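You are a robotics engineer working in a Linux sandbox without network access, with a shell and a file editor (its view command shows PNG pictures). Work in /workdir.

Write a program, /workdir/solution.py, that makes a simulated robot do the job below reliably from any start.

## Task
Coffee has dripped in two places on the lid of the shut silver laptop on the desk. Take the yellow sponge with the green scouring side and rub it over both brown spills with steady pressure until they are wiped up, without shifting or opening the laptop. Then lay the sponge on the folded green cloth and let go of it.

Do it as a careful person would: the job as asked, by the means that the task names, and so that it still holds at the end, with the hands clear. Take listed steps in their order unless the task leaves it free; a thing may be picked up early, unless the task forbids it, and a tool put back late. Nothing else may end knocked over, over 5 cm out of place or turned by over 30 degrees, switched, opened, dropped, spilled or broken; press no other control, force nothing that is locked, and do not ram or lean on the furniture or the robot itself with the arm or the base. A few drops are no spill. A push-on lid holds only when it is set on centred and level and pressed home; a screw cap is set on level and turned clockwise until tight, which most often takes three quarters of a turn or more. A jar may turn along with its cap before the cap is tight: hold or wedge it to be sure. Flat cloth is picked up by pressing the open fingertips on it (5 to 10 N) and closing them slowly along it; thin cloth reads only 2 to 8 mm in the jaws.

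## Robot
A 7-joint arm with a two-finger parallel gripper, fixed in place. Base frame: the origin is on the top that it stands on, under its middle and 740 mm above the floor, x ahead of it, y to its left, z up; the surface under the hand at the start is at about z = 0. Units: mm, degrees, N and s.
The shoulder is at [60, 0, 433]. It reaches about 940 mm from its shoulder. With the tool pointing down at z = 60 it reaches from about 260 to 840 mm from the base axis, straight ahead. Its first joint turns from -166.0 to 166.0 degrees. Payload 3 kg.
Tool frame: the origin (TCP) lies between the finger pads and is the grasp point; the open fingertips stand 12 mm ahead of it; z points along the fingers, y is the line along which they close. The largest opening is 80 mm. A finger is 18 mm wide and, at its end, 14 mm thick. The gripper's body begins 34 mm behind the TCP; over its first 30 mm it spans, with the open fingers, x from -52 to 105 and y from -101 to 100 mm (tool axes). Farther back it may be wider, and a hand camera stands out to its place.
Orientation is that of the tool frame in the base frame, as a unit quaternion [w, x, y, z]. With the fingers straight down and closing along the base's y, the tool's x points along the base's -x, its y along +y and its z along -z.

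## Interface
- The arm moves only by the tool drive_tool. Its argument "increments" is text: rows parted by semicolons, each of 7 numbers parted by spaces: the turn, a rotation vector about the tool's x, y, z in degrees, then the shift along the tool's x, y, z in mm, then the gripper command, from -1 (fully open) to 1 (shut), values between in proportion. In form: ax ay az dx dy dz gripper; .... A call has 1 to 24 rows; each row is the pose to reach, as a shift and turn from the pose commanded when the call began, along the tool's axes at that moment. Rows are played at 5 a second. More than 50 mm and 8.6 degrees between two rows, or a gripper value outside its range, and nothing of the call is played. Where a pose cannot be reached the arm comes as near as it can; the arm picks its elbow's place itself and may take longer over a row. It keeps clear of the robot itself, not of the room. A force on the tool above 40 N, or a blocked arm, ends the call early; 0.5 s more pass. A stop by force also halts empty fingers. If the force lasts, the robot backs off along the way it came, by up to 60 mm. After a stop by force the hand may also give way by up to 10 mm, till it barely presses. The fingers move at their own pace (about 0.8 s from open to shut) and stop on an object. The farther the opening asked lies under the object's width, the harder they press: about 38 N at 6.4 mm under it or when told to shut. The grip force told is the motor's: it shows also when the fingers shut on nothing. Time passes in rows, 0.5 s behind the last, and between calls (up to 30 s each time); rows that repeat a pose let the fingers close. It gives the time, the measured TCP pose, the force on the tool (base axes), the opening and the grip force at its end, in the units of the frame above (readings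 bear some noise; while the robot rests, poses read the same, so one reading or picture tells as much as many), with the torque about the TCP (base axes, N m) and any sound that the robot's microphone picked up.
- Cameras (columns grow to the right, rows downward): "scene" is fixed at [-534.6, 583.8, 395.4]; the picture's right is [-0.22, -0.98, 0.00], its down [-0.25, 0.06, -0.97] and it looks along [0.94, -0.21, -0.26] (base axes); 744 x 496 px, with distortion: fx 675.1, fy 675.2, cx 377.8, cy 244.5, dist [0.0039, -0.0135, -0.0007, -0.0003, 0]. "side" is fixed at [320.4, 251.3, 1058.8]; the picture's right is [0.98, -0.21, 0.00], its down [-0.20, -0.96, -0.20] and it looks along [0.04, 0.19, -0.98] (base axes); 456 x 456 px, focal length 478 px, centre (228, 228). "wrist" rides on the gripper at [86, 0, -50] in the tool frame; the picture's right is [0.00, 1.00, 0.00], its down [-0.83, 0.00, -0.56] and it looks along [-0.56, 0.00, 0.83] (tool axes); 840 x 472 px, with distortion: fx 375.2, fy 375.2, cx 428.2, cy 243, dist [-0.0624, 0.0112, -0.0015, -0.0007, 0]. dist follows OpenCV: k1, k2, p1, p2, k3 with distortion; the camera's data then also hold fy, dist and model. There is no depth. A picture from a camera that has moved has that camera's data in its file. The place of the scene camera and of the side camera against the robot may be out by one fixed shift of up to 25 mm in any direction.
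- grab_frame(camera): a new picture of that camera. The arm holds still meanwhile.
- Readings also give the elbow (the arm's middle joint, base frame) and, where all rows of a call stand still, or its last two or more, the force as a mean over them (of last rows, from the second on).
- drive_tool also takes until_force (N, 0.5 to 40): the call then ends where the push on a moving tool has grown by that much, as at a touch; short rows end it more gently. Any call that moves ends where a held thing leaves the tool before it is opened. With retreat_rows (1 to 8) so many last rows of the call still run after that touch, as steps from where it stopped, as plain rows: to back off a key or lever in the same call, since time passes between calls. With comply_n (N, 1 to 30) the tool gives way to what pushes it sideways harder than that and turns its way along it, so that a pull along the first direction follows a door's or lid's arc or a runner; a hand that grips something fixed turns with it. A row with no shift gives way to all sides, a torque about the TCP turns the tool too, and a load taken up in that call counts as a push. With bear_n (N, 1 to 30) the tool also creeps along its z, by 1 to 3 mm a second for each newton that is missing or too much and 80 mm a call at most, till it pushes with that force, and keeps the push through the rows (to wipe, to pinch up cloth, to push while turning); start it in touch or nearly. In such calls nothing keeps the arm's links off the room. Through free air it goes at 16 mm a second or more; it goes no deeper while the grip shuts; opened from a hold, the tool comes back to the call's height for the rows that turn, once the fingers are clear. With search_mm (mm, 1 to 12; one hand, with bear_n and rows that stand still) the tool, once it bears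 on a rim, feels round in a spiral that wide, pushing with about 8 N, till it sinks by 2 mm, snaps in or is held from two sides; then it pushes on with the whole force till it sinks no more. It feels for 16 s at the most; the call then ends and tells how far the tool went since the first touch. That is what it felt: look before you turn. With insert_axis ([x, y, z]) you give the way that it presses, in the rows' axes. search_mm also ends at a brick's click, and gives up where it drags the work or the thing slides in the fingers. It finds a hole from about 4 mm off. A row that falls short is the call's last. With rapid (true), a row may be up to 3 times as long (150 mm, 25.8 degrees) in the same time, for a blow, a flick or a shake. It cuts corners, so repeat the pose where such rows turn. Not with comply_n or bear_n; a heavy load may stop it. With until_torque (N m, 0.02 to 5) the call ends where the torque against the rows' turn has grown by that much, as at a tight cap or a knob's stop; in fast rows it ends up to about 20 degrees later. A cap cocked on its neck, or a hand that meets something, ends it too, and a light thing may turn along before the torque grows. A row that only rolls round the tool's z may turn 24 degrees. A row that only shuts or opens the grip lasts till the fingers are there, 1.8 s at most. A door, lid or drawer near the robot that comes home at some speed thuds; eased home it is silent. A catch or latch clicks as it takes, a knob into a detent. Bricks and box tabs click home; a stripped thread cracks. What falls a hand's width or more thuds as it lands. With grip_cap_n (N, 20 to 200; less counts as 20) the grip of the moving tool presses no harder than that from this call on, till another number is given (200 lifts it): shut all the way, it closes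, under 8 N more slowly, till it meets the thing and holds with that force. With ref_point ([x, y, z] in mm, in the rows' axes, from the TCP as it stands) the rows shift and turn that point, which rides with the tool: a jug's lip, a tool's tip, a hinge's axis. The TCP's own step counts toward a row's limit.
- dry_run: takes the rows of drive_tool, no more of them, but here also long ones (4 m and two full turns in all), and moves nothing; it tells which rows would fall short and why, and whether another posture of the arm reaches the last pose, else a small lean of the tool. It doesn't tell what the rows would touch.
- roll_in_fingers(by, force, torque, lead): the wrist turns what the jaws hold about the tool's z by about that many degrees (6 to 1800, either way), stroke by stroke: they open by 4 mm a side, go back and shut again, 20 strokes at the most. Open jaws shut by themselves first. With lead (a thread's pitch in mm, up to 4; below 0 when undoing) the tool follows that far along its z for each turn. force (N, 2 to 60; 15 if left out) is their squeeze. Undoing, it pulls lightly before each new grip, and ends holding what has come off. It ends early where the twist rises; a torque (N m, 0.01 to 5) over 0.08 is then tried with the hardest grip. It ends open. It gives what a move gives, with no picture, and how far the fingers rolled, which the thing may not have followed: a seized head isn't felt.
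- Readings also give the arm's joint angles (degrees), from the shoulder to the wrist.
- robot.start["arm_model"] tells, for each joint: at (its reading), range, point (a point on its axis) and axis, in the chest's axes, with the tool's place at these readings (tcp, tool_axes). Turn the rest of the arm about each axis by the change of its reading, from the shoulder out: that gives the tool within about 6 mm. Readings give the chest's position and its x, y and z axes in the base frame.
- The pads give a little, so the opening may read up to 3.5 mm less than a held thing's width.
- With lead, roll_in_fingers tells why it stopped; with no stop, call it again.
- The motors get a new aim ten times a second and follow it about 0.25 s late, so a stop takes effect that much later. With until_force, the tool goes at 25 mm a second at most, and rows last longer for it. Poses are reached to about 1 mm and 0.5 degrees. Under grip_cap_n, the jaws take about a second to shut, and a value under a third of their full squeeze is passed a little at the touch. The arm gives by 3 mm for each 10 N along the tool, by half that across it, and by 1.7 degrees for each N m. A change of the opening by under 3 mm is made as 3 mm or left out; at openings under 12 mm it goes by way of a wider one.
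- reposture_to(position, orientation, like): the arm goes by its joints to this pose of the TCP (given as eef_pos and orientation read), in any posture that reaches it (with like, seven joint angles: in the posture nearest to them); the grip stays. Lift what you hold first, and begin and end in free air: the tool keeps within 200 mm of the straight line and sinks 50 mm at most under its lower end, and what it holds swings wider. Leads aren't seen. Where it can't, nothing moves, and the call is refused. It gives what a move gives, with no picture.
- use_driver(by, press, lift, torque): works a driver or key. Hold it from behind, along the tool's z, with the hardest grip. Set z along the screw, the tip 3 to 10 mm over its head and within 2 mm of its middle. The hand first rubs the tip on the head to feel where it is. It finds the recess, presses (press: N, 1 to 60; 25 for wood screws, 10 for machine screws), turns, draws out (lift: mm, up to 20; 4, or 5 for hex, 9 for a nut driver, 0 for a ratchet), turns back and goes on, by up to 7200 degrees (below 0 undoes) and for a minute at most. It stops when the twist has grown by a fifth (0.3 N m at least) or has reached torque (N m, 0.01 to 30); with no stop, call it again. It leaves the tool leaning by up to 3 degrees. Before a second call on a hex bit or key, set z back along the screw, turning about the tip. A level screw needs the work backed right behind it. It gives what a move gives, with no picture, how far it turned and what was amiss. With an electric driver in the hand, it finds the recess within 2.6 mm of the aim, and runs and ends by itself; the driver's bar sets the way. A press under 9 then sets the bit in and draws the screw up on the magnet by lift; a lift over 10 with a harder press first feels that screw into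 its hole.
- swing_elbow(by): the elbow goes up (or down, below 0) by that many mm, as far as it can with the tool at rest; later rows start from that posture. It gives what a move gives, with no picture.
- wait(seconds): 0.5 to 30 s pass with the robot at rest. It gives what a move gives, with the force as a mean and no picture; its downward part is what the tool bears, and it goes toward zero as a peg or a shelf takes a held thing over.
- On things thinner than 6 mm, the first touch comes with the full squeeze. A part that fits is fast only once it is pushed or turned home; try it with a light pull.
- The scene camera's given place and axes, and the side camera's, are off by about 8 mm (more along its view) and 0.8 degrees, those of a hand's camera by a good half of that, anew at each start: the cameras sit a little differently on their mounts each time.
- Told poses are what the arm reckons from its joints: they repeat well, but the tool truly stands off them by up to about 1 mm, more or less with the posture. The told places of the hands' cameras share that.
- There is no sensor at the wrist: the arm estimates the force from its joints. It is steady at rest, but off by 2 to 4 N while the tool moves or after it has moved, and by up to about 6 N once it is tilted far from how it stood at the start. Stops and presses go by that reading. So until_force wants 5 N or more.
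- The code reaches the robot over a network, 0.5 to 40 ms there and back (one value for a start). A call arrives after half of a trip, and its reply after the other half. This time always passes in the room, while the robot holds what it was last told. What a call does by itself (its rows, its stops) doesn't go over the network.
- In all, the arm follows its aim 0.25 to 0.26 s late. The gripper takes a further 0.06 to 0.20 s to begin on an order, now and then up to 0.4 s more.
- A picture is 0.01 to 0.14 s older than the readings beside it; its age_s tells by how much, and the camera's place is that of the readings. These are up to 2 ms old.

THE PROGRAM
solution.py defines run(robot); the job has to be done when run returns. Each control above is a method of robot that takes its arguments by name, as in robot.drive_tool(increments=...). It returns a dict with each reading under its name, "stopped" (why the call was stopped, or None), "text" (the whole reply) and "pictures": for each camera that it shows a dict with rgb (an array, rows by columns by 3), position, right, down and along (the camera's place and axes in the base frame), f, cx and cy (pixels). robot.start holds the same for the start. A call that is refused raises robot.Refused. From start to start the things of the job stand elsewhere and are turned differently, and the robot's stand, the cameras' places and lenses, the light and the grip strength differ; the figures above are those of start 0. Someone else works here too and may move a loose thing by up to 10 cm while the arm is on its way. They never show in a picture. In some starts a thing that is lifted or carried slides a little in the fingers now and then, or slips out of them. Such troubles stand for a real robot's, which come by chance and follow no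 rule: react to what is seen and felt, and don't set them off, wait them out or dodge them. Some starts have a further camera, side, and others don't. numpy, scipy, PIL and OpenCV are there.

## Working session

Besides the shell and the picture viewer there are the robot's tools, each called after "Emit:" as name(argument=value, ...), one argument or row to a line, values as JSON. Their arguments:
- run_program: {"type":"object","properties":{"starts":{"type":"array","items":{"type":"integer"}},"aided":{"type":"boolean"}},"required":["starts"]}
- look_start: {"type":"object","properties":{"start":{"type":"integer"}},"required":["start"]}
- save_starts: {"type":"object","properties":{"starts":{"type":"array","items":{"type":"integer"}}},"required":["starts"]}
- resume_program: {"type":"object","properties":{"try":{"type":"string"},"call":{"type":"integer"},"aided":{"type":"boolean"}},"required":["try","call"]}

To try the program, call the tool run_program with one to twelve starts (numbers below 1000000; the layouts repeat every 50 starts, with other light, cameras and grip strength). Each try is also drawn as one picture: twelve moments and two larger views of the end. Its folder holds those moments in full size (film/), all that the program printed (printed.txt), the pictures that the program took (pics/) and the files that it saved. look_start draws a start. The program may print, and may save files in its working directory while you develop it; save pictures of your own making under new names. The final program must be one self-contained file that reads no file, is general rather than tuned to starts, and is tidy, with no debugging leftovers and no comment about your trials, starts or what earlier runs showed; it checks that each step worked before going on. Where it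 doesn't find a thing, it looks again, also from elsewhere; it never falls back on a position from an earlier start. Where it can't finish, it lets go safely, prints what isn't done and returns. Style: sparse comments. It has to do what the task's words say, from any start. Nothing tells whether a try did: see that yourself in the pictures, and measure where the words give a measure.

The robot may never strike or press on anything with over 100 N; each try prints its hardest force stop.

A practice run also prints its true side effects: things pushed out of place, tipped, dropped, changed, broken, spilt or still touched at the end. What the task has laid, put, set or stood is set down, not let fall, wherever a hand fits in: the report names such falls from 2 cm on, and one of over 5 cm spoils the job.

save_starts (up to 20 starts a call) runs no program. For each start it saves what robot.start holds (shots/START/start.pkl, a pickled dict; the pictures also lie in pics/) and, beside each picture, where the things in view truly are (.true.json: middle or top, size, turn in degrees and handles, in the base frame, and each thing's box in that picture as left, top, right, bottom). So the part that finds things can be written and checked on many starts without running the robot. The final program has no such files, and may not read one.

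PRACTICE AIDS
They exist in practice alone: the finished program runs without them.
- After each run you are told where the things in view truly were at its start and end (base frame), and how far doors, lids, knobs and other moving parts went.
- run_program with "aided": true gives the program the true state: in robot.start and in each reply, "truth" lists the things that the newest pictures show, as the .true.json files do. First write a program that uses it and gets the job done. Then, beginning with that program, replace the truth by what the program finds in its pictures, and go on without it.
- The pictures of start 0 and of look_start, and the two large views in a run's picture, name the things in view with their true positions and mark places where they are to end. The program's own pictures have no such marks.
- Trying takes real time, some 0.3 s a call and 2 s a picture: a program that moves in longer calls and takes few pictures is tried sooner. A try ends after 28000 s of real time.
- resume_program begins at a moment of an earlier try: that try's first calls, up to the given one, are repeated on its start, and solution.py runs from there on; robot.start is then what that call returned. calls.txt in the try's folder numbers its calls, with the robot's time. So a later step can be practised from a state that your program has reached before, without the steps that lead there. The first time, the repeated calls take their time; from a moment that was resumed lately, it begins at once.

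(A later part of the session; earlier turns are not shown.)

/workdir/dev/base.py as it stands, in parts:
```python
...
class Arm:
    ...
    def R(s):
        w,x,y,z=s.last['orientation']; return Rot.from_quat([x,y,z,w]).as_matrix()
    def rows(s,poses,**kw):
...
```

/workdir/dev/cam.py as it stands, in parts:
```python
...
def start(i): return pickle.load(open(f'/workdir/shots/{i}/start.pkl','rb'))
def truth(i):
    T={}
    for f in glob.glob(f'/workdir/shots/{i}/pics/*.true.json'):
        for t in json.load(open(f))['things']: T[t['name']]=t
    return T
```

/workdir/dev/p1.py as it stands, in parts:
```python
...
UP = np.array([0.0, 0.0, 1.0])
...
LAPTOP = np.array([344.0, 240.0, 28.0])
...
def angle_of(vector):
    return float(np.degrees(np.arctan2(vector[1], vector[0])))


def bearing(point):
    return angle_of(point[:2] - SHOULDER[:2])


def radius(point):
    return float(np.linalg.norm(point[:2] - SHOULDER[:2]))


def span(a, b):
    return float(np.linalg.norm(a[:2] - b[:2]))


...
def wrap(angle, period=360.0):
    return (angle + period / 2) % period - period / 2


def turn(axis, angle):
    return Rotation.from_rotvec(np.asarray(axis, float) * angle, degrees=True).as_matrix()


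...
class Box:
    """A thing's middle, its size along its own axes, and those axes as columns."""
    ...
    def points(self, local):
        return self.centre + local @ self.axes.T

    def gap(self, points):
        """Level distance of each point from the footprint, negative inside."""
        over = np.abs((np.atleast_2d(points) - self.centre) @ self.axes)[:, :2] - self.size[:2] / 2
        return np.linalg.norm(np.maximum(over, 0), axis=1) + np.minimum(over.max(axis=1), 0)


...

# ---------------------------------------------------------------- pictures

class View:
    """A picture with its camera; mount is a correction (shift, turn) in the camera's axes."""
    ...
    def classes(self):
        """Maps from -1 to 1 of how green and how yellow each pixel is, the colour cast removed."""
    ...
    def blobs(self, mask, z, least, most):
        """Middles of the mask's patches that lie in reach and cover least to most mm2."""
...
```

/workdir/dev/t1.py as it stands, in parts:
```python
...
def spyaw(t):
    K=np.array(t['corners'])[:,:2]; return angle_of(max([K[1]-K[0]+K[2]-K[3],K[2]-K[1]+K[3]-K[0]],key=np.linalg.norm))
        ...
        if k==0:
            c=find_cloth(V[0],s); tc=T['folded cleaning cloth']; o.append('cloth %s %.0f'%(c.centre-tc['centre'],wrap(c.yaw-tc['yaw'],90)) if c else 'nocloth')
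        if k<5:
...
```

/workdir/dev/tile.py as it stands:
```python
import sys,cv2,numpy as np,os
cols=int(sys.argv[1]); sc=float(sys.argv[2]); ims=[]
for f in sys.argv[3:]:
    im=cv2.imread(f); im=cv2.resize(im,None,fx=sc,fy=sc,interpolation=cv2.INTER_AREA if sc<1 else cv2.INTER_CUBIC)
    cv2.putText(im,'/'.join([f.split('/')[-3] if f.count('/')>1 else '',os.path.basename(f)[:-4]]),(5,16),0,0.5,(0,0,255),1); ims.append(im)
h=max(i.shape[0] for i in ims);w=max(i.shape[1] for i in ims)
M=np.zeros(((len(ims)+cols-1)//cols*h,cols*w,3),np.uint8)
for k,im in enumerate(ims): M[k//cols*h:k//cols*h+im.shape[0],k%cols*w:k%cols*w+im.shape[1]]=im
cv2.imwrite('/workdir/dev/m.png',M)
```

```bash
cd /workdir; python3 dev/tile.py 2 0.9 start0/pics/000_scene.png start0/pics/000_wrist.png start0/pics/000_side.png runs/007_start6/pics/$(ls runs/007_start6/pics | grep wrist.png | sed -n 2p); ls runs/005_start0/pics | grep png; cat runs/005_start0/printed.txt | cut -c1-220 | tail -50
```

```text
062_wrist.png
064_wrist.png
073_wrist.png
082_wrist.png
091_wrist.png
100_wrist.png
  t=49.4 [219.6, 225.1, 153.8] F [-0.4, -1.1, 1.0] M [0.14, -0.09, -0.08] w 45.1 5.8 q [23.3, 4.5, 20.2, 173.7, -37.3, 3.0, -74.5] None
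   sponge [220.0, 225.0, 141.0] [[273.0, 233.0, 153.0], [194.0, 271.0, 129.0], [168.0, 215.0, 130.0], [246.0, 178.0, 128.0]] 159.0
  t=51.4 [358.6, 310.0, 230.9] F [-1.9, -1.0, 1.3] M [0.04, 0.06, 0.06] w 45.1 5.3 q [5.7, 3.6, 39.6, 150.8, -5.0, 26.6, -130.2] None
   sponge [359.0, 310.0, 218.0] [[404.0, 340.0, 230.0], [316.0, 342.0, 207.0], [316.0, 279.0, 207.0], [403.0, 279.0, 205.0]] 236.0
  t=53.2 [382.8, 309.8, 74.5] F [-0.4, -0.9, 2.0] M [0.11, -0.09, 0.17] w 45.1 5.2 q [23.6, 34.3, 12.2, 139.0, -42.4, 9.8, -104.5] None
  t=54.1 [384.2, 310.1, 52.7] F [-1.7, -1.1, 3.5] M [0.18, -0.19, 0.17] w 45.4 6.2 q [26.9, 37.9, 8.8, 136.6, -44.3, 8.1, -102.0] None
  t=55.4 [383.9, 310.3, 50.6] F [-1.8, -0.8, 4.9] M [0.22, -0.21, 0.13] w 45.4 5.7 q [27.2, 38.3, 8.5, 136.5, -44.5, 7.8, -101.8] None
  t=59.1 [384.8, 311.1, 48.5] F [2.2, -0.2, 8.2] M [0.1, 0.11, 0.05] w 45.4 5.5 q [26.0, 39.0, 9.1, 135.9, -47.0, 7.3, -100.3] None
  t=60.0 [382.1, 308.5, 77.1] F [-0.9, -1.4, 1.5] M [0.18, -0.12, -0.07] w 45.1 5.5 q [21.7, 34.0, 13.9, 139.0, -44.4, 11.2, -103.0] None
  t=61.7 [358.9, 309.6, 230.7] F [-0.9, -1.5, 0.3] M [0.2, -0.11, 0.12] w 45.1 5.0 q [-2.3, 4.2, 47.1, 150.6, -6.8, 26.9, -129.3] None
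   sponge [360.0, 310.0, 218.0] [[404.0, 340.0, 230.0], [316.0, 341.0, 207.0], [317.0, 278.0, 207.0], [403.0, 279.0, 205.0]] 236.0
  t=64.2 [269.5, 197.7, 74.2] F [0.4, -0.8, 1.3] M [0.07, -0.04, 0.03] w 45.1 5.3 q [69.8, 36.5, -36.6, 159.0, -66.3, -23.0, -76.2] None
  t=65.1 [270.4, 197.0, 52.7] F [-1.2, -1.4, 4.0] M [0.07, -0.08, 0.15] w 45.4 5.9 q [72.1, 43.1, -36.4, 157.5, -60.1, -27.7, -79.3] None
  t=66.4 [270.2, 196.9, 51.6] F [-1.4, -1.3, 4.8] M [0.11, -0.11, 0.17] w 45.4 5.8 q [72.3, 43.4, -36.4, 157.5, -59.7, -27.9, -79.4] None
  t=70.1 [271.7, 197.5, 48.5] F [2.7, 1.7, 7.3] M [0.12, 0.1, 0.12] w 45.4 5.7 q [69.0, 42.7, -33.9, 157.1, -59.2, -26.3, -80.8] None
  t=71.0 [269.4, 195.5, 77.7] F [-1.1, -1.7, 1.2] M [0.14, -0.11, 0.07] w 45.1 5.7 q [66.6, 34.0, -34.4, 159.9, -65.6, -20.4, -79.1] None
  t=73.2 [244.5, 196.9, 230.8] F [-0.6, -1.3, 1.7] M [0.15, -0.11, 0.03] w 45.1 5.0 q [121.0, 20.9, -85.8, 152.2, -139.1, -32.7, -0.4] None
   sponge [246.0, 197.0, 218.0] [[290.0, 227.0, 230.0], [202.0, 228.0, 206.0], [202.0, 166.0, 206.0], [289.0, 166.0, 205.0]] 236.0
  t=75.4 [383.3, 309.4, 74.0] F [-0.8, -1.1, 1.8] M [0.17, -0.01, 0.09] w 45.1 5.6 q [65.9, 51.5, -31.9, 110.4, -130.8, -32.9, 0.6] None
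  t=76.3 [382.8, 309.5, 52.8] F [0.2, -1.4, 3.3] M [0.13, -0.08, 0.0] w 45.4 5.9 q [63.8, 53.6, -29.5, 109.6, -129.1, -30.9, -1.4] None
  t=77.6 [382.6, 309.6, 50.7] F [0.0, -1.5, 5.1] M [0.14, 0.05, 0.0] w 45.4 6.4 q [63.6, 53.8, -29.4, 109.5, -128.9, -30.7, -1.6] None
  t=81.3 [383.8, 310.7, 48.8] F [1.4, 0.1, 6.0] M [0.29, -0.12, -0.1] w 45.4 5.6 q [61.0, 53.4, -25.9, 107.9, -134.5, -29.3, 3.3] None
  t=82.2 [382.3, 308.8, 78.0] F [-0.1, -1.2, 0.3] M [0.21, -0.13, -0.05] w 45.1 5.7 q [63.5, 49.8, -28.6, 110.2, -136.0, -31.5, 4.5] None
  t=83.3 [369.3, 307.8, 158.2] F [-1.4, -1.7, 1.8] M [0.27, -0.08, 0.1] w 45.1 5.5 q [55.7, 35.3, -15.3, 113.7, -162.9, -32.6, 28.8] None
   sponge [370.0, 309.0, 146.0] [[414.0, 340.0, 132.0], [326.0, 340.0, 134.0], [327.0, 277.0, 134.0], [414.0, 277.0, 132.0]] 163.0
  t=85.1 [270.6, 196.9, 75.5] F [-0.6, -1.2, 1.6] M [0.26, 0.0, -0.01] w 45.1 5.3 q [40.5, 32.1, -7.6, 143.2, -140.1, -6.2, -5.9] None
  t=86.0 [270.3, 196.1, 52.1] F [-0.8, -0.5, 4.8] M [0.04, 0.08, 0.0] w 45.4 5.8 q [36.1, 36.3, -3.6, 141.4, -140.4, -3.2, -6.6] None
  t=87.3 [270.2, 196.4, 51.0] F [-0.9, -0.7, 5.9] M [0.08, 0.07, 0.0] w 45.4 6.1 q [35.8, 36.5, -3.4, 141.4, -140.4, -3.0, -6.6] None
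  t=91.0 [271.6, 197.2, 49.0] F [1.5, -0.3, 6.5] M [0.12, 0.07, -0.07] w 45.4 6.1 q [32.5, 36.5, -1.6, 142.3, -135.2, -1.5, -13.3] None
  t=91.9 [268.6, 195.8, 78.2] F [1.0, -1.0, 0.8] M [0.11, 0.15, 0.0] w 45.1 5.4 q [39.2, 31.0, -8.1, 145.4, -132.6, -5.7, -15.0] None
  t=93.6 [245.8, 197.2, 230.3] F [-0.7, -1.8, 1.4] M [0.21, -0.04, 0.15] w 45.1 5.4 q [103.7, 9.6, -62.7, 148.5, -161.7, -28.5, 25.1] None
   sponge [247.0, 197.0, 218.0] [[292.0, 228.0, 229.0], [203.0, 228.0, 206.0], [204.0, 166.0, 206.0], [290.0, 166.0, 204.0]] 235.0
```

View /workdir/dev/m.png

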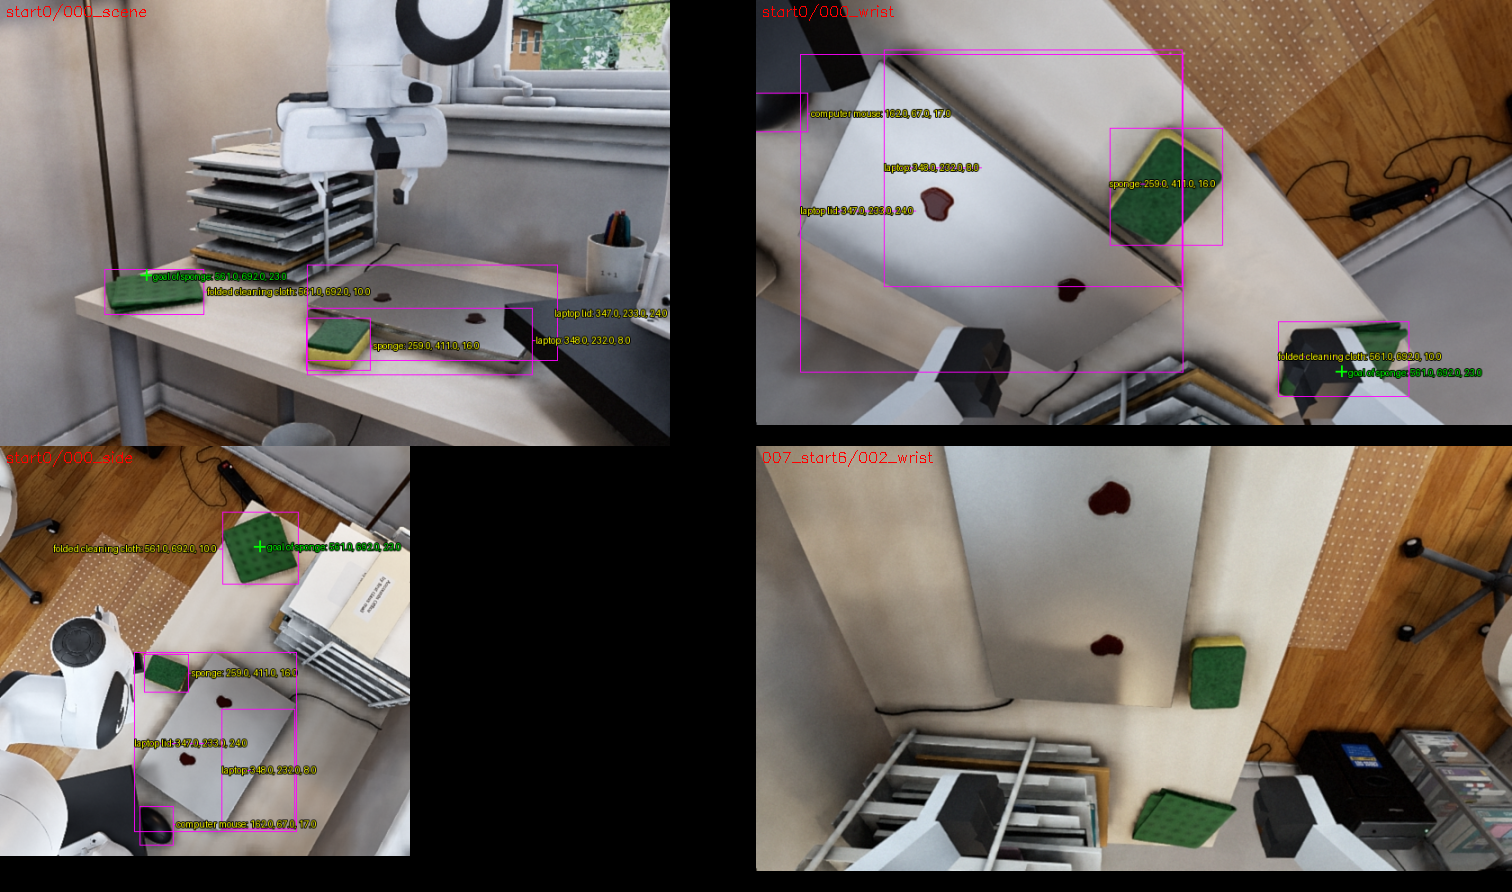

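```bash
cd /workdir/dev; cat > t2.py <<'EOF'
from p1 import *
import cam,time
np.set_printoptions(precision=0,suppress=True,linewidth=200)
for i in range(40):
    S=cam.start(i); T=cam.truth(i)
    p=np.array(S['eef_pos']); w,x,y,z=S['orientation']; R=Rotation.from_quat([x,y,z,w]).as_matrix()
    tc=np.array(T['folded cleaning cloth']['centre']); ts=np.array(T['sponge']['centre'])
    o=[]
    for name,pic in S['pictures'].items():
        v=View(pic)
        b=v.blobs(v.classes['green']>0,20,600,40000)
        o.append(name+':'+' '.join('%s(%.0f)'%('C' if span(q,tc)<span(q,ts) else 'S',min(span(q,tc),span(q,ts))) for q in b))
    print(i,p,'b %.0f r %.0f phi %.0f tilt %.0f'%(bearing(p),radius(p),wrap(angle_of(R[:,0])-bearing(p)-180),np.degrees(np.arccos(-R[2,2]))),'| cloth b %.0f r %.0f sp b %.0f r %.0f'%(bearing(tc),radius(tc),bearing(ts),radius(ts)),*o)
EOF
python3 t2.py; python3 -c "
import cam
S=cam.start(0); print(S.keys()); print(S['pictures']['wrist'].keys()); print(S['text'][:1500])"
```

```text
0 [185. 394. 245.] b 72 r 413 phi -72 tilt 0 | cloth b 54 r 854 sp b 64 r 457 scene:C(110) S(34) wrist:S(5) C(72) C(82) side:C(5) S(10)
1 [ 48. 524. 267.] b 91 r 524 phi -91 tilt 0 | cloth b 50 r 850 sp b 55 r 533 scene:C(31) S(24) wrist:C(43) S(7) side:C(6) S(10)
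2 [485.   7. 269.] b 1 r 425 phi -1 tilt 0 | cloth b 51 r 700 sp b 63 r 414 scene:C(58) S(14) wrist: side:C(24) S(13)
3 [230. 425. 241.] b 68 r 458 phi -68 tilt 0 | cloth b 53 r 862 sp b 62 r 587 scene:C(55) S(36) wrist:C(60) S(4) side:C(21) S(27) C(463)
4 [177. 372. 279.] b 73 r 390 phi -73 tilt 0 | cloth b 51 r 787 sp b 59 r 495 scene:C(49) S(13) wrist:C(42) S(10) side:C(15) S(6)
5 [436. 163. 279.] b 23 r 410 phi -23 tilt 0 | cloth b 51 r 825 sp b 59 r 561 scene:C(97) S(34) wrist:C(66) S(25) side:C(18) S(6)
6 [ 70. 418. 253.] b 89 r 418 phi -88 tilt nan | cloth b 54 r 856 sp b 60 r 503 scene:C(43) S(37) wrist:S(13) C(58) side:C(1) S(12)
7 [485. -12. 243.] b -2 r 425 phi 2 tilt 0 | cloth b 49 r 866 sp b 60 r 497 scene:C(59) S(13) wrist: side:C(23) S(11)
8 [333. 339. 287.] b 51 r 435 phi -51 tilt 0 | cloth b 49 r 821 sp b 56 r 524 scene:C(83) S(38) wrist:C(35) S(3) side:C(6) S(5) C(496)
9 [381. 264. 284.] b 39 r 416 phi -39 tilt 0 | cloth b 51 r 841 sp b 66 r 368 scene:C(89) S(20) wrist:C(31) side:C(11) S(18)
10 [466. 133. 291.] b 18 r 428 phi -18 tilt 0 | cloth b 50 r 835 sp b 60 r 466 scene:C(95) S(17) wrist:C(68) side:C(5) S(7)
11 [456. 166. 282.] b 23 r 429 phi -23 tilt 0 | cloth b 55 r 867 sp b 53 r 634 scene:C(70) S(36) wrist:S(17) C(107) side:C(30) S(13)
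12 [477. 293. 277.] b 35 r 510 phi -35 tilt 0 | cloth b 56 r 696 sp b 76 r 319 scene:C(22) S(29) wrist:C(18) side:C(5) S(4)
13 [468. 187. 270.] b 25 r 449 phi -25 tilt 0 | cloth b 52 r 791 sp b 59 r 544 scene:C(75) S(42) wrist:C(59) side:C(10) S(6)
14 [ 47. 515. 235.] b 91 r 515 phi -91 tilt 0 | cloth b 53 r 823 sp b 64 r 471 scene:C(56) S(10) wrist:C(58) S(5) side:C(3) S(4)
15 [408. 327. 266.] b 43 r 477 phi -43 tilt 0 | cloth b 50 r 759 sp b 60 r 410 scene:C(73) S(36) wrist:C(22) side:C(7) S(29)
16 [394. 286. 287.] b 41 r 440 phi -41 tilt 0 | cloth b 3 r 691 sp b 14 r 352 scene:C(49) S(8) wrist:C(51) S(13) side:C(13) S(13)
17 [111. 511. 286.] b 84 r 514 phi -84 tilt 0 | cloth b 51 r 847 sp b 62 r 478 scene:C(51) S(38) wrist:C(34) S(6) side:C(28) S(16)
18 [340. 300. 296.] b 47 r 410 phi -47 tilt 0 | cloth b 56 r 747 sp b 60 r 579 scene:C(43) S(10) wrist:C(21) S(8) side:C(21) S(7)
19 [148. 410. 232.] b 78 r 419 phi -78 tilt 0 | cloth b 49 r 862 sp b 55 r 660 scene:C(34) S(10) wrist:C(43) S(17) side:C(21) S(13) C(460)
20 [218. 508. 244.] b 73 r 532 phi -73 tilt 0 | cloth b 55 r 748 sp b 64 r 493 scene:C(44) S(17) wrist:C(31) S(6) side:C(9) S(14)
21 [497. 201. 285.] b 25 r 481 phi -25 tilt 0 | cloth b 51 r 823 sp b 64 r 409 scene:C(27) S(25) wrist:C(55) side:C(18) S(1)
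22 [ 50. 420. 293.] b 91 r 420 phi -91 tilt 0 | cloth b 52 r 754 sp b 65 r 371 scene:C(51) S(22) wrist:C(14) S(6) side:C(4) S(5)
23 [ 26. 405. 282.] b 95 r 407 phi -95 tilt 0 | cloth b 55 r 769 sp b 66 r 499 scene:C(45) S(11) wrist:C(24) S(14) side:C(13) S(8)
24 [412. 371. 282.] b 46 r 512 phi -46 tilt 0 | cloth b 55 r 778 sp b 63 r 533 scene:C(55) S(3) wrist:C(21) S(45) side:C(9) S(14)
25 [244. 366. 292.] b 63 r 410 phi -63 tilt 0 | cloth b 52 r 717 sp b 61 r 488 scene:C(55) S(13) wrist:C(19) S(5) side:C(7) S(1)
26 [291. 336. 307.] b 55 r 408 phi -55 tilt 0 | cloth b 53 r 843 sp b 61 r 588 scene:C(74) S(21) wrist:C(19) S(12) side:C(6) S(10) C(431)
27 [477. 125. 264.] b 17 r 436 phi -17 tilt 0 | cloth b 54 r 781 sp b 68 r 480 scene:C(78) S(10) wrist: side:C(12) S(17)
28 [ 80. 435. 258.] b 87 r 435 phi -87 tilt 0 | cloth b 51 r 770 sp b 58 r 529 scene:C(44) S(6) wrist:C(45) S(5) side:C(6) S(8)
29 [123. 471. 290.] b 82 r 475 phi -82 tilt 0 | cloth b 51 r 848 sp b 58 r 561 scene:C(66) S(13) wrist:C(35) S(10) side:C(4) S(12)
30 [339. 264. 270.] b 43 r 384 phi -43 tilt 0 | cloth b 50 r 717 sp b 59 r 544 scene:C(34) S(22) wrist:C(20) S(14) side:C(18) S(14)
31 [208. 446. 222.] b 72 r 470 phi -72 tilt 0 | cloth b 49 r 808 sp b 62 r 360 scene:C(56) S(29) wrist:C(41) S(7) side:C(17) S(20)
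32 [507. 237. 248.] b 28 r 506 phi -28 tilt 0 | cloth b 50 r 747 sp b 64 r 412 scene:C(105) S(48) wrist:C(36) side:C(10) S(9)
33 [481. 285. 272.] b 34 r 509 phi -34 tilt 0 | cloth b 51 r 786 sp b 59 r 495 scene:C(73) S(21) wrist:C(29) side:C(11) S(6)
34 [173. 377. 315.] b 73 r 394 phi -73 tilt 0 | cloth b 50 r 788 sp b 56 r 535 scene:C(50) S(7) wrist:C(38) S(6) side:C(2) S(3)
35 [ 24. 465. 221.] b 94 r 466 phi -94 tilt 0 | cloth b 52 r 742 sp b 60 r 418 scene:C(59) S(16) wrist:C(61) S(15) side:C(1) S(6)
36 [ 472. -112.  261.] b -15 r 426 phi 15 tilt 0 | cloth b 3 r 862 sp b 14 r 346 scene:C(65) S(17) wrist:C(29) S(13) side:C(17) S(11)
37 [432. 320. 226.] b 41 r 490 phi -41 tilt 0 | cloth b 54 r 708 sp b 66 r 486 scene:C(95) S(38) wrist:C(16) side:C(22) S(17)
38 [  2. 482. 249.] b 97 r 486 phi -97 tilt 0 | cloth b 55 r 754 sp b 66 r 429 scene:C(40) S(26) wrist:C(23) S(19) side:C(7) S(14)
39 [ 76. 548. 270.] b 88 r 548 phi -88 tilt 0 | cloth b 52 r 756 sp b 57 r 482 scene:C(50) S(6) wrist:C(20) S(18) side:C(7) S(7)
dict_keys(['stopped', 'text', 'clock', 'eef_pos', 'orientation', 'ft_force', 'moment', 'width', 'grasp_force', 'joint angles', 'elbow', 'chest position', 'chest axes', 'pictures', 'arm_model'])
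dict_keys(['position', 'right', 'down', 'along', 'f', 'cx', 'cy', 'fy', 'dist', 'model', 'age_s', 'rgb'])
clock: 0.0
eef_pos: [185.4, 393.9, 245.3]
orientation: [0.0, 0.0, 1.0, 0.0]
ft_force: [0.0, 0.0, 0.0]
moment: [0.0, 0.0, 0.0]
width: 80.0
grasp_force: 0.1
joint angles: [71.0, -2.1, 1.4, 153.9, 0.1, 28.1, 72.3]
elbow: [80.9, 67.8, 752.1]
chest position: [0.1, -0.2, 433.2]
chest axes: [[1.0, 0.0004, 0.0], [-0.0004, 1.0, 0.0], [0.0, 0.0, 1.0]]/workdir/dev/t2.py:13: RuntimeWarning: invalid value encountered in arccos
  print(i,p,'b %.0f r %.0f phi %.0f tilt %.0f'%(bearing(p),radius(p),wrap(angle_of(R[:,0])-bearing(p)-180),np.degrees(np.arccos(-R[2,2]))),'| cloth b %.0f r %.0f sp b %.0f r %.0f'%(bearing(tc),radius(tc),bearing(ts),radius(ts)),*o)
```

```bash
cd /workdir; python3 dev/tile.py 3 0.75 runs/004_start0/pics/{039,048,058}_wrist.png runs/005_start0/pics/{062,064,073,082,091,100}_wrist.png
```

```text
(no output)
```

View /workdir/dev/m.png

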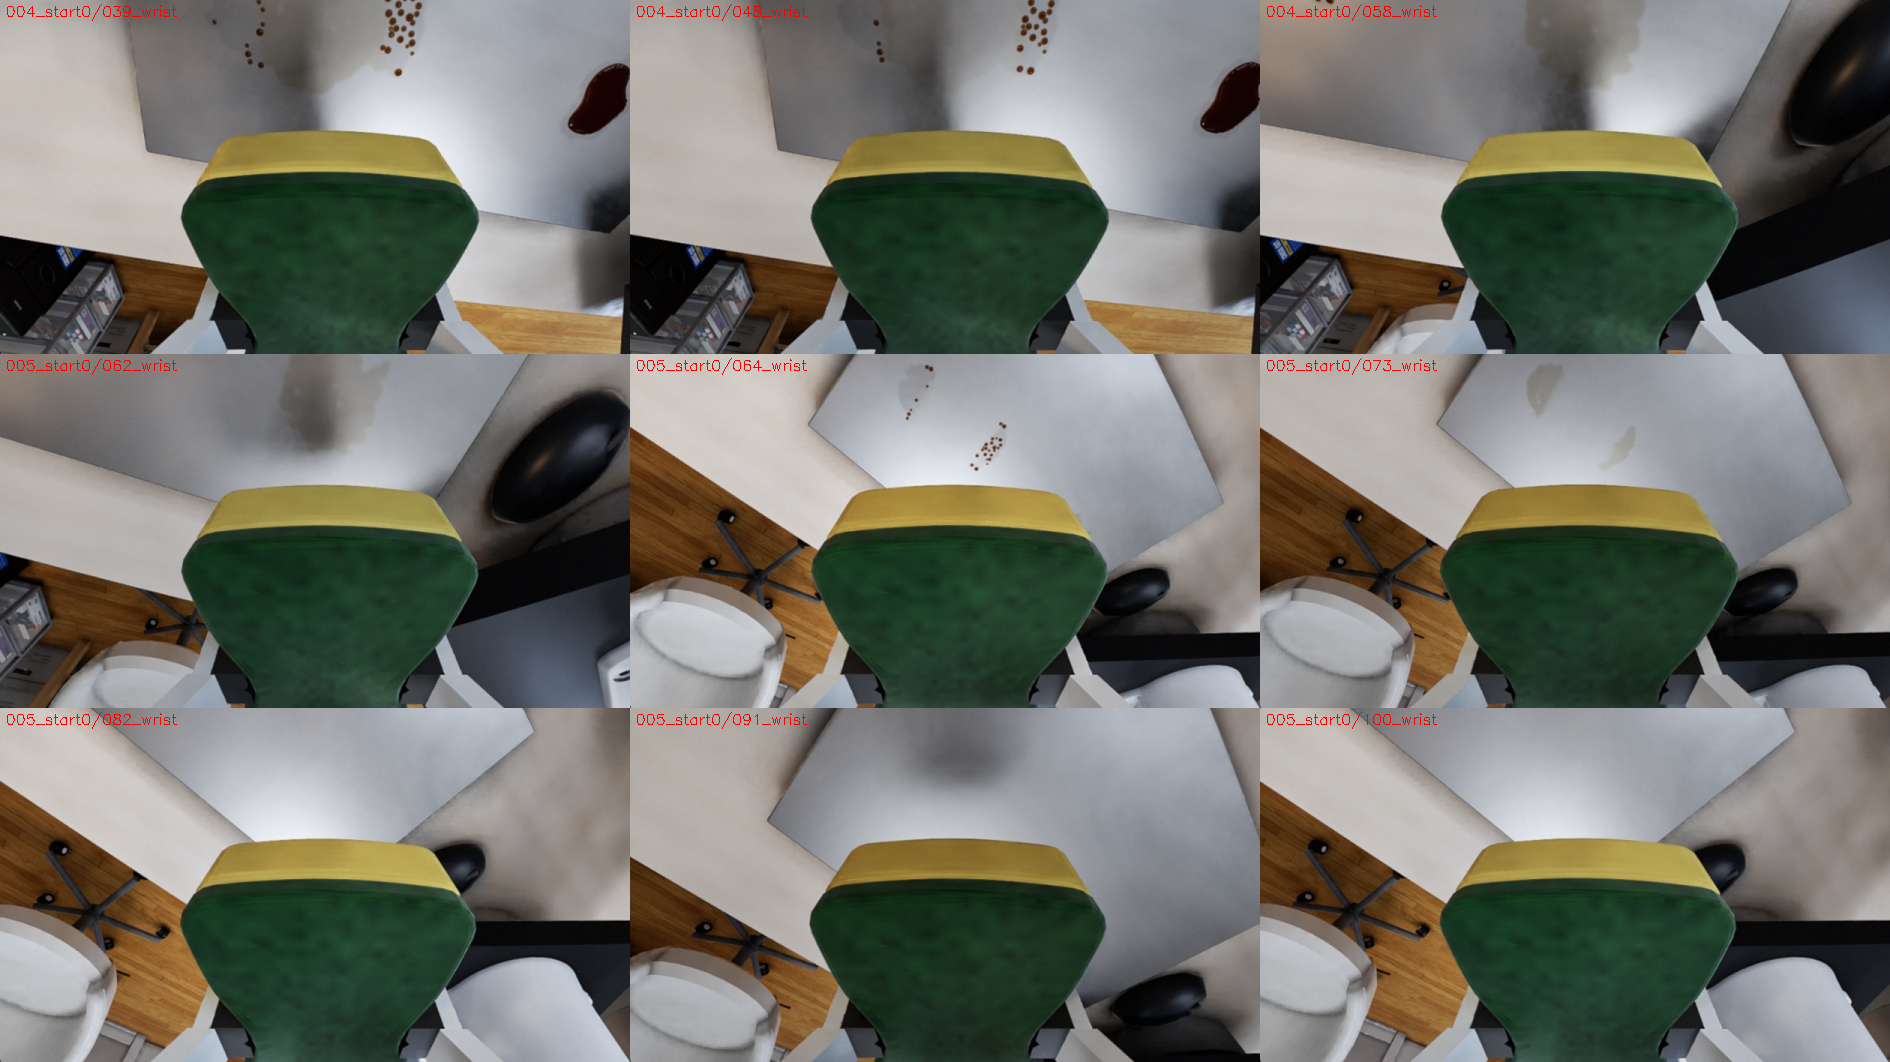

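```bash
cd /workdir/dev; cat > t3.py <<'EOF'
from p1 import *
from t1 import spyaw
import cam
np.set_printoptions(precision=0,suppress=True,linewidth=200)
HAND=np.array([[x,y,0] for x in np.linspace(-52,35,5) for y in np.linspace(-103,103,11)]+[[x,y,0] for x in (60,90,112) for y in (-25,0,25)])
FING=np.array([[x,s*y,0] for x in(-9,0,9) for y in (37,52) for s in(-1,1)])
PL=Box(np.array([-21.5,41,85]),np.array([347,342,30.]),np.eye(3))
for i in range(40):
    T=cam.truth(i); L=T['laptop']; lap=Box(np.array(L['centre'],float),LAPTOP,turn(UP,L['yaw']+180))
    tray=Box(lap.points(np.array([412,-130,0.])),np.array([255,344,230.]),lap.axes)
    C=T['folded cleaning cloth']; cl=Box(np.array(C['centre'],float),np.array([150,150,19.]),turn(UP,C['yaw']))
    s=np.array(T['sponge']['centre'],float); yaw=spyaw(T['sponge'])
    o=[]
    phi=wrap(yaw-bearing(s)-180-45,180)+45
    for f in (phi,phi-180,phi+180):
        if -115<f<205:
            R=turn(UP,bearing(s)+180+f); h=s+HAND@R.T; fg=s+FING@R.T
            o.append('phi %4.0f tray %4.0f plate %4.0f'%(f,tray.gap(h).min(),PL.gap(h).min()))
    print('%2d'%i,(s-lap.centre)@lap.axes[:,:2],'lap %4.0f cloth %4.0f |'%(lap.gap(fg).min(),cl.gap(fg).min()),' | '.join(o))
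print([ (k,T[k].get('centre'),T[k].get('size')) for k in T])
EOF
python3 t3.py; grep -h DRY ../runs/00[3-6]*/printed.txt | cut -c1-700 | head -12
```

```text
 0 [ 64. 190.] lap   50 cloth  256 | phi   83 tray  176 plate  122 | phi  -97 tray  161 plate  123
  DRY [220. 196.  50.] {'stopped': None, 'text': "would fall short: row 1 (row 1: the arm would meet the robot's body; short by 32.0 mm and 5.0 degrees; no clear posture reaches the last pose from here; it does with the tool turned by [1.0, 15.0, 0.0] degrees about the base axes)", 'would fall short': "row 1 (row 1: the arm would meet the robot's body; short by 32.0 mm and 5.0 degrees; no clear posture reaches the last pose from here; it does with the tool turned by [1.0, 15.0, 0.0] degrees about the base axes)", 'truth': [{'name': 'sponge', 'centre': [379.0, 330.0, 187.0], 'corners': [[432.0, 339.0, 177.0], [388.0, 383.0, 176.0], [326.0, 322.0, 173.0], [368.0, 277.0, 198.0]], 'top_z': 205.0
  DRY [270. 196.  50.] {'stopped': None, 'text': 'every row is in reach', 'every row is in reach': '', 'truth': [{'name': 'sponge', 'centre': [379.0, 330.0, 187.0], 'corners': [[432.0, 339.0, 177.0], [388.0, 383.0, 176.0], [326.0, 322.0, 173.0], [368.0, 277.0, 198.0]], 'top_z': 205.0}, {'name': 'folded cleaning cloth', 'centre': [561.0, 692.0, 10.0], 'size': [161.0, 168.0, 20.0], 'yaw': -172.0, 'tilt': 0, 'foot_top_z': [-1.0, 21.0]}, {'name': 'laptop lid', 'centre': [347.0, 233.0, 24.0], 'handles': [[264.0, 315.0, 24.0]], 'moves': 'turns', 'axis': [0.71, 0.71, 0.0], 'pivot': [433.0, 147.0, 21.0], 'now': -0.0, 'shut_open': [0.0, 125.0]}, {'name': 'laptop', 'centre': [348.0, 232.0, 8.0], 'size
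  DRY [512. 624.  56.] {'stopped': None, 'text': 'every row is in reach', 'every row is in reach': '', 'truth': [{'name': 'sponge', 'centre': [422.0, 504.0, 127.0], 'corners': [[476.0, 503.0, 115.0], [406.0, 554.0, 113.0], [368.0, 506.0, 138.0], [439.0, 452.0, 116.0]], 'top_z': 145.0}, {'name': 'folded cleaning cloth', 'centre': [561.0, 692.0, 10.0], 'size': [161.0, 168.0, 20.0], 'yaw': -172.0, 'tilt': 0, 'foot_top_z': [-1.0, 21.0]}, {'name': 'document envelope', 'centre': [718.0, 448.0, 155.0], 'size': [220.0, 290.0, 8.0], 'yaw': -136.0, 'tilt': 0, 'foot_top_z': [151.0, 159.0]}, {'name': 'laptop lid', 'centre': [347.0, 233.0, 24.0], 'handles': [[264.0, 315.0, 24.0]], 'moves': 'turns', 'axis
  DRY [520. 636.  56.] {'stopped': None, 'text': 'every row is in reach', 'every row is in reach': '', 'truth': [{'name': 'sponge', 'centre': [422.0, 504.0, 127.0], 'corners': [[476.0, 503.0, 115.0], [406.0, 554.0, 113.0], [368.0, 506.0, 138.0], [439.0, 452.0, 116.0]], 'top_z': 145.0}, {'name': 'folded cleaning cloth', 'centre': [561.0, 692.0, 10.0], 'size': [161.0, 168.0, 20.0], 'yaw': -172.0, 'tilt': 0, 'foot_top_z': [-1.0, 21.0]}, {'name': 'document envelope', 'centre': [718.0, 448.0, 155.0], 'size': [220.0, 290.0, 8.0], 'yaw': -136.0, 'tilt': 0, 'foot_top_z': [151.0, 159.0]}, {'name': 'laptop lid', 'centre': [347.0, 233.0, 24.0], 'handles': [[264.0, 315.0, 24.0]], 'moves': 'turns', 'axis
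  DRY [538. 660.  56.] {'stopped': None, 'text': 'every row is in reach', 'every row is in reach': '', 'truth': [{'name': 'sponge', 'centre': [422.0, 504.0, 127.0], 'corners': [[476.0, 503.0, 115.0], [406.0, 554.0, 113.0], [368.0, 506.0, 138.0], [439.0, 452.0, 116.0]], 'top_z': 145.0}, {'name': 'folded cleaning cloth', 'centre': [561.0, 692.0, 10.0], 'size': [161.0, 168.0, 20.0], 'yaw': -172.0, 'tilt': 0, 'foot_top_z': [-1.0, 21.0]}, {'name': 'document envelope', 'centre': [718.0, 448.0, 155.0], 'size': [220.0, 290.0, 8.0], 'yaw': -136.0, 'tilt': 0, 'foot_top_z': [151.0, 159.0]}, {'name': 'laptop lid', 'centre': [347.0, 233.0, 24.0], 'handles': [[264.0, 315.0, 24.0]], 'moves': 'turns', 'axis
  DRY [547. 672.  56.] {'stopped': None, 'text': 'every row is in reach', 'every row is in reach': '', 'truth': [{'name': 'sponge', 'centre': [422.0, 504.0, 127.0], 'corners': [[476.0, 503.0, 115.0], [406.0, 554.0, 113.0], [368.0, 506.0, 138.0], [439.0, 452.0, 116.0]], 'top_z': 145.0}, {'name': 'folded cleaning cloth', 'centre': [561.0, 692.0, 10.0], 'size': [161.0, 168.0, 20.0], 'yaw': -172.0, 'tilt': 0, 'foot_top_z': [-1.0, 21.0]}, {'name': 'document envelope', 'centre': [718.0, 448.0, 155.0], 'size': [220.0, 290.0, 8.0], 'yaw': -136.0, 'tilt': 0, 'foot_top_z': [151.0, 159.0]}, {'name': 'laptop lid', 'centre': [347.0, 233.0, 24.0], 'handles': [[264.0, 315.0, 24.0]], 'moves': 'turns', 'axis
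  DRY [547. 672.  56.] {'stopped': None, 'text': 'every row is in reach', 'every row is in reach': '', 'truth': [{'name': 'sponge', 'centre': [422.0, 504.0, 127.0], 'corners': [[476.0, 503.0, 115.0], [406.0, 554.0, 113.0], [368.0, 506.0, 138.0], [439.0, 452.0, 116.0]], 'top_z': 145.0}, {'name': 'folded cleaning cloth', 'centre': [561.0, 692.0, 10.0], 'size': [161.0, 168.0, 20.0], 'yaw': -172.0, 'tilt': 0, 'foot_top_z': [-1.0, 21.0]}, {'name': 'document envelope', 'centre': [718.0, 448.0, 155.0], 'size': [220.0, 290.0, 8.0], 'yaw': -136.0, 'tilt': 0, 'foot_top_z': [151.0, 159.0]}, {'name': 'laptop lid', 'centre': [347.0, 233.0, 24.0], 'handles': [[264.0, 315.0, 24.0]], 'moves': 'turns', 'axis
  DRY [553. 680.  56.] {'stopped': None, 'text': 'every row is in reach', 'every row is in reach': '', 'truth': [{'name': 'sponge', 'centre': [422.0, 504.0, 127.0], 'corners': [[476.0, 503.0, 115.0], [406.0, 554.0, 113.0], [368.0, 506.0, 138.0], [439.0, 452.0, 116.0]], 'top_z': 145.0}, {'name': 'folded cleaning cloth', 'centre': [561.0, 692.0, 10.0], 'size': [161.0, 168.0, 20.0], 'yaw': -172.0, 'tilt': 0, 'foot_top_z': [-1.0, 21.0]}, {'name': 'document envelope', 'centre': [718.0, 448.0, 155.0], 'size': [220.0, 290.0, 8.0], 'yaw': -136.0, 'tilt': 0, 'foot_top_z': [151.0, 159.0]}, {'name': 'laptop lid', 'centre': [347.0, 233.0, 24.0], 'handles': [[264.0, 315.0, 24.0]], 'moves': 'turns', 'axis
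  DRY [553. 680.  56.] {'stopped': None, 'text': 'every row is in reach', 'every row is in reach': '', 'truth': [{'name': 'sponge', 'centre': [422.0, 504.0, 127.0], 'corners': [[476.0, 503.0, 115.0], [406.0, 554.0, 113.0], [368.0, 506.0, 138.0], [439.0, 452.0, 116.0]], 'top_z': 145.0}, {'name': 'folded cleaning cloth', 'centre': [561.0, 692.0, 10.0], 'size': [161.0, 168.0, 20.0], 'yaw': -172.0, 'tilt': 0, 'foot_top_z': [-1.0, 21.0]}, {'name': 'document envelope', 'centre': [718.0, 448.0, 155.0], 'size': [220.0, 290.0, 8.0], 'yaw': -136.0, 'tilt': 0, 'foot_top_z': [151.0, 159.0]}, {'name': 'laptop lid', 'centre': [347.0, 233.0, 24.0], 'handles': [[264.0, 315.0, 24.0]], 'moves': 'turns', 'axis
  DRY [558. 688.  56.] {'stopped': None, 'text': 'every row is in reach', 'every row is in reach': '', 'truth': [{'name': 'sponge', 'centre': [422.0, 504.0, 127.0], 'corners': [[476.0, 503.0, 115.0], [406.0, 554.0, 113.0], [368.0, 506.0, 138.0], [439.0, 452.0, 116.0]], 'top_z': 145.0}, {'name': 'folded cleaning cloth', 'centre': [561.0, 692.0, 10.0], 'size': [161.0, 168.0, 20.0], 'yaw': -172.0, 'tilt': 0, 'foot_top_z': [-1.0, 21.0]}, {'name': 'document envelope', 'centre': [718.0, 448.0, 155.0], 'size': [220.0, 290.0, 8.0], 'yaw': -136.0, 'tilt': 0, 'foot_top_z': [151.0, 159.0]}, {'name': 'laptop lid', 'centre': [347.0, 233.0, 24.0], 'handles': [[264.0, 315.0, 24.0]], 'moves': 'turns', 'axisTraceback (most recent call last):
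  File "/workdir/dev/t3.py", line 9, in <module>
    T=cam.truth(i); L=T['laptop']; lap=Box(np.array(L['centre'],float),LAPTOP,turn(UP,L['yaw']+180))
                      ~^^^^^^^^^^
KeyError: 'laptop'
```

```bash
cd /workdir/dev; python3 - <<'EOF'
import re
s=open('t3.py').read()
s=s.replace("L=T['laptop'];","L=T.get('laptop') or dict(centre=T['laptop lid']['centre'],yaw=angle_of(np.array(T['laptop lid']['axis']))+180);")
s=s.replace("print([ (k,T[k].get('centre'),T[k].get('size')) for k in T])","")
open('t3.py','w').write(s)
EOF
python3 t3.py
```

```text
 0 [ 64. 190.] lap   50 cloth  256 | phi   83 tray  176 plate  122 | phi  -97 tray  161 plate  123Traceback (most recent call last):
  File "/workdir/dev/t3.py", line 9, in <module>
    T=cam.truth(i); L=T.get('laptop') or dict(centre=T['laptop lid']['centre'],yaw=angle_of(np.array(T['laptop lid']['axis']))+180); lap=Box(np.array(L['centre'],float),LAPTOP,turn(UP,L['yaw']+180))
                                                     ~^^^^^^^^^^^^^^
KeyError: 'laptop lid'
```

```bash
cd /workdir/dev; python3 - <<'EOF'
import cam
for i in range(40):
    T=cam.truth(i); print(i,[(k,T[k]['centre']) for k in T if 'laptop' in k or 'spill' in k or 'tray' in k], list(T) if i<3 else '')
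EOF
```

```text
0 [('laptop lid', [347.0, 233.0, 24.0]), ('laptop', [348.0, 232.0, 8.0])] ['sponge', 'folded cleaning cloth', 'laptop lid', 'laptop', 'computer mouse']
1 [] ['sponge', 'folded cleaning cloth']
2 [('laptop lid', [382.0, 197.0, 24.0]), ('laptop', [383.0, 197.0, 8.0])] ['sponge', 'folded cleaning cloth', 'desk window left crank', 'pencil', 'ballpoint pen', 'pen mug', 'laptop lid', 'laptop', 'computer mouse', 'phone stand']
3 [('laptop lid', [347.0, 233.0, 24.0]), ('laptop', [348.0, 232.0, 8.0])] 
4 [('laptop lid', [418.0, 233.0, 24.0]), ('laptop', [419.0, 232.0, 8.0])] 
5 [('laptop lid', [418.0, 233.0, 24.0]), ('laptop', [419.0, 232.0, 8.0])] 
6 [('laptop lid', [347.0, 233.0, 24.0]), ('laptop', [348.0, 232.0, 8.0])] 
7 [('laptop lid', [418.0, 233.0, 24.0]), ('laptop', [419.0, 232.0, 8.0])] 
8 [('laptop lid', [418.0, 233.0, 24.0]), ('laptop', [419.0, 232.0, 8.0])] 
9 [('laptop lid', [418.0, 233.0, 24.0]), ('laptop', [419.0, 232.0, 8.0])] 
10 [('laptop lid', [418.0, 233.0, 24.0]), ('laptop', [419.0, 232.0, 8.0])] 
11 [('laptop lid', [347.0, 233.0, 24.0]), ('laptop', [348.0, 232.0, 8.0])] 
12 [('laptop lid', [347.0, 233.0, 24.0]), ('laptop', [348.0, 232.0, 8.0])] 
13 [('laptop lid', [418.0, 233.0, 24.0]), ('laptop', [419.0, 232.0, 8.0])] 
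14 [] 
15 [('laptop lid', [383.0, 197.0, 24.0]), ('laptop', [383.0, 197.0, 8.0])] 
16 [] 
17 [] 
18 [('laptop lid', [382.0, 268.0, 24.0]), ('laptop', [383.0, 267.0, 8.0])] 
19 [('laptop lid', [382.0, 197.0, 24.0]), ('laptop', [383.0, 197.0, 8.0])] 
20 [('laptop lid', [383.0, 268.0, 24.0]), ('laptop', [383.0, 267.0, 8.0])] 
21 [('laptop lid', [383.0, 197.0, 24.0]), ('laptop', [383.0, 197.0, 8.0])] 
22 [] 
23 [] 
24 [('laptop lid', [383.0, 268.0, 24.0]), ('laptop', [383.0, 267.0, 8.0])] 
25 [('laptop lid', [418.0, 233.0, 24.0]), ('laptop', [419.0, 232.0, 8.0])] 
26 [('laptop lid', [347.0, 233.0, 24.0]), ('laptop', [348.0, 232.0, 8.0])] 
27 [('laptop lid', [383.0, 268.0, 24.0]), ('laptop', [383.0, 267.0, 8.0])] 
28 [] 
29 [] 
30 [('laptop lid', [418.0, 233.0, 24.0]), ('laptop', [419.0, 232.0, 8.0])] 
31 [('laptop lid', [383.0, 197.0, 24.0]), ('laptop', [383.0, 197.0, 8.0])] 
32 [('laptop lid', [382.0, 197.0, 24.0]), ('laptop', [383.0, 197.0, 8.0])] 
33 [('laptop lid', [418.0, 233.0, 24.0]), ('laptop', [419.0, 232.0, 8.0])] 
34 [('laptop lid', [418.0, 233.0, 24.0]), ('laptop', [419.0, 232.0, 8.0])] 
35 [] 
36 [('laptop lid', [460.0, -131.0, 24.0]), ('laptop', [460.0, -132.0, 8.0])] 
37 [('laptop lid', [347.0, 233.0, 24.0]), ('laptop', [348.0, 232.0, 8.0])] 
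38 [] 
39 [] 
```

```bash
cd /workdir/dev; python3 - <<'EOF'
s=open('t3.py').read()
s=s.replace("L=T.get('laptop') or dict(centre=T['laptop lid']['centre'],yaw=angle_of(np.array(T['laptop lid']['axis']))+180);","L=T.get('laptop')\n    if not L: continue\n    pass;")
open('t3.py','w').write(s)
EOF
python3 t3.py
```

```text
 0 [ 64. 190.] lap   50 cloth  256 | phi   83 tray  176 plate  122 | phi  -97 tray  161 plate  123
 2 [ 26. 216.] lap   66 cloth  180 | phi   97 tray  206 plate   77 | phi  -83 tray  222 plate   77
 3 [194. 210.] lap   40 cloth  197 | phi  -36 tray   92 plate  253 | phi  144 tray  108 plate  265
 4 [ 62. 209.] lap   49 cloth  190 | phi  116 tray  163 plate  153 | phi  -64 tray  219 plate  164
 5 [127. 223.] lap   52 cloth  154 | phi  -39 tray  167 plate  230 | phi  141 tray  130 plate  241
 6 [117. 171.] lap   -2 cloth  252 | phi   -8 tray  108 plate  162 | phi  172 tray  124 plate  222
 7 [ 63. 216.] lap   43 cloth  292 | phi   -7 tray  174 plate  157 | phi  173 tray  189 plate  217
 8 [ 97. 189.] lap   47 cloth  170 | phi   64 tray  130 plate  191
 9 [-75. 223.] lap   51 cloth  389 | phi  -11 tray  304 plate   23 | phi  169 tray  302 plate   83
10 [ 33. 211.] lap   38 cloth  272 | phi  -23 tray  222 plate  124 | phi  157 tray  194 plate  177
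11 [261. 125.] lap   37 cloth  105 | phi   83 tray   -2 plate  311 | phi  -97 tray   31 plate  311
12 [-95. 206.] lap   33 cloth  310 | phi  -40 tray  348 plate   11 | phi  140 tray  299 plate    1
13 [110. 223.] lap   54 cloth  138 | phi   19 tray  144 plate  205 | phi  199 tray  144 plate  238
15 [ 29. 194.] lap   29 cloth  243 | phi   25 tray  184 plate   86 | phi  205 tray  189 plate  101
18 [143. 188.] lap   43 cloth   42 | phi   94 tray   95 plate  245 | phi  -86 tray  132 plate  245
19 [281. 208.] lap  111 cloth   85 | phi   61 tray   54 plate  327
20 [ 50. 197.] lap   52 cloth  141 | phi   52 tray  173 plate  161
21 [ 20. 219.] lap   47 cloth  328 | phi  -21 tray  228 plate   64 | phi  159 tray  214 plate  119
24 [ 89. 205.] lap   33 cloth  149 | phi    4 tray  139 plate  189 | phi  184 tray  148 plate  248
25 [ 52. 223.] lap   50 cloth  127 | phi   -1 tray  183 plate  147 | phi  179 tray  195 plate  206
26 [196. 206.] lap   37 cloth  158 | phi  -14 tray   71 plate  243 | phi  166 tray   80 plate  299
27 [ 24. 228.] lap   55 cloth  234 | phi  -25 tray  227 plate  140 | phi  155 tray  216 plate  170
30 [109. 225.] lap   54 cloth   82 | phi   12 tray  141 plate  202 | phi  192 tray  145 plate  250
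31 [-23. 192.] lap   20 cloth  339 | phi    0 tray  237 plate   18 | phi  180 tray  250 plate   78
32 [ 22. 224.] lap   53 cloth  238 | phi  -44 tray  263 plate   97 | phi  136 tray  205 plate   87
33 [ 63. 209.] lap   36 cloth  196 | phi   -3 tray  169 plate  156 | phi  177 tray  183 plate  216
34 [107. 193.] lap   26 cloth  146 | phi   26 tray  125 plate  208
36 [-64. 214.] lap   85 cloth  399 | phi   76 tray  281 plate  141 | phi -104 tray  273 plate  141
37 [ 87. 210.] lap   81 cloth  115 | phi   69 tray  163 plate  146 | phi -111 tray  149 plate  141
```

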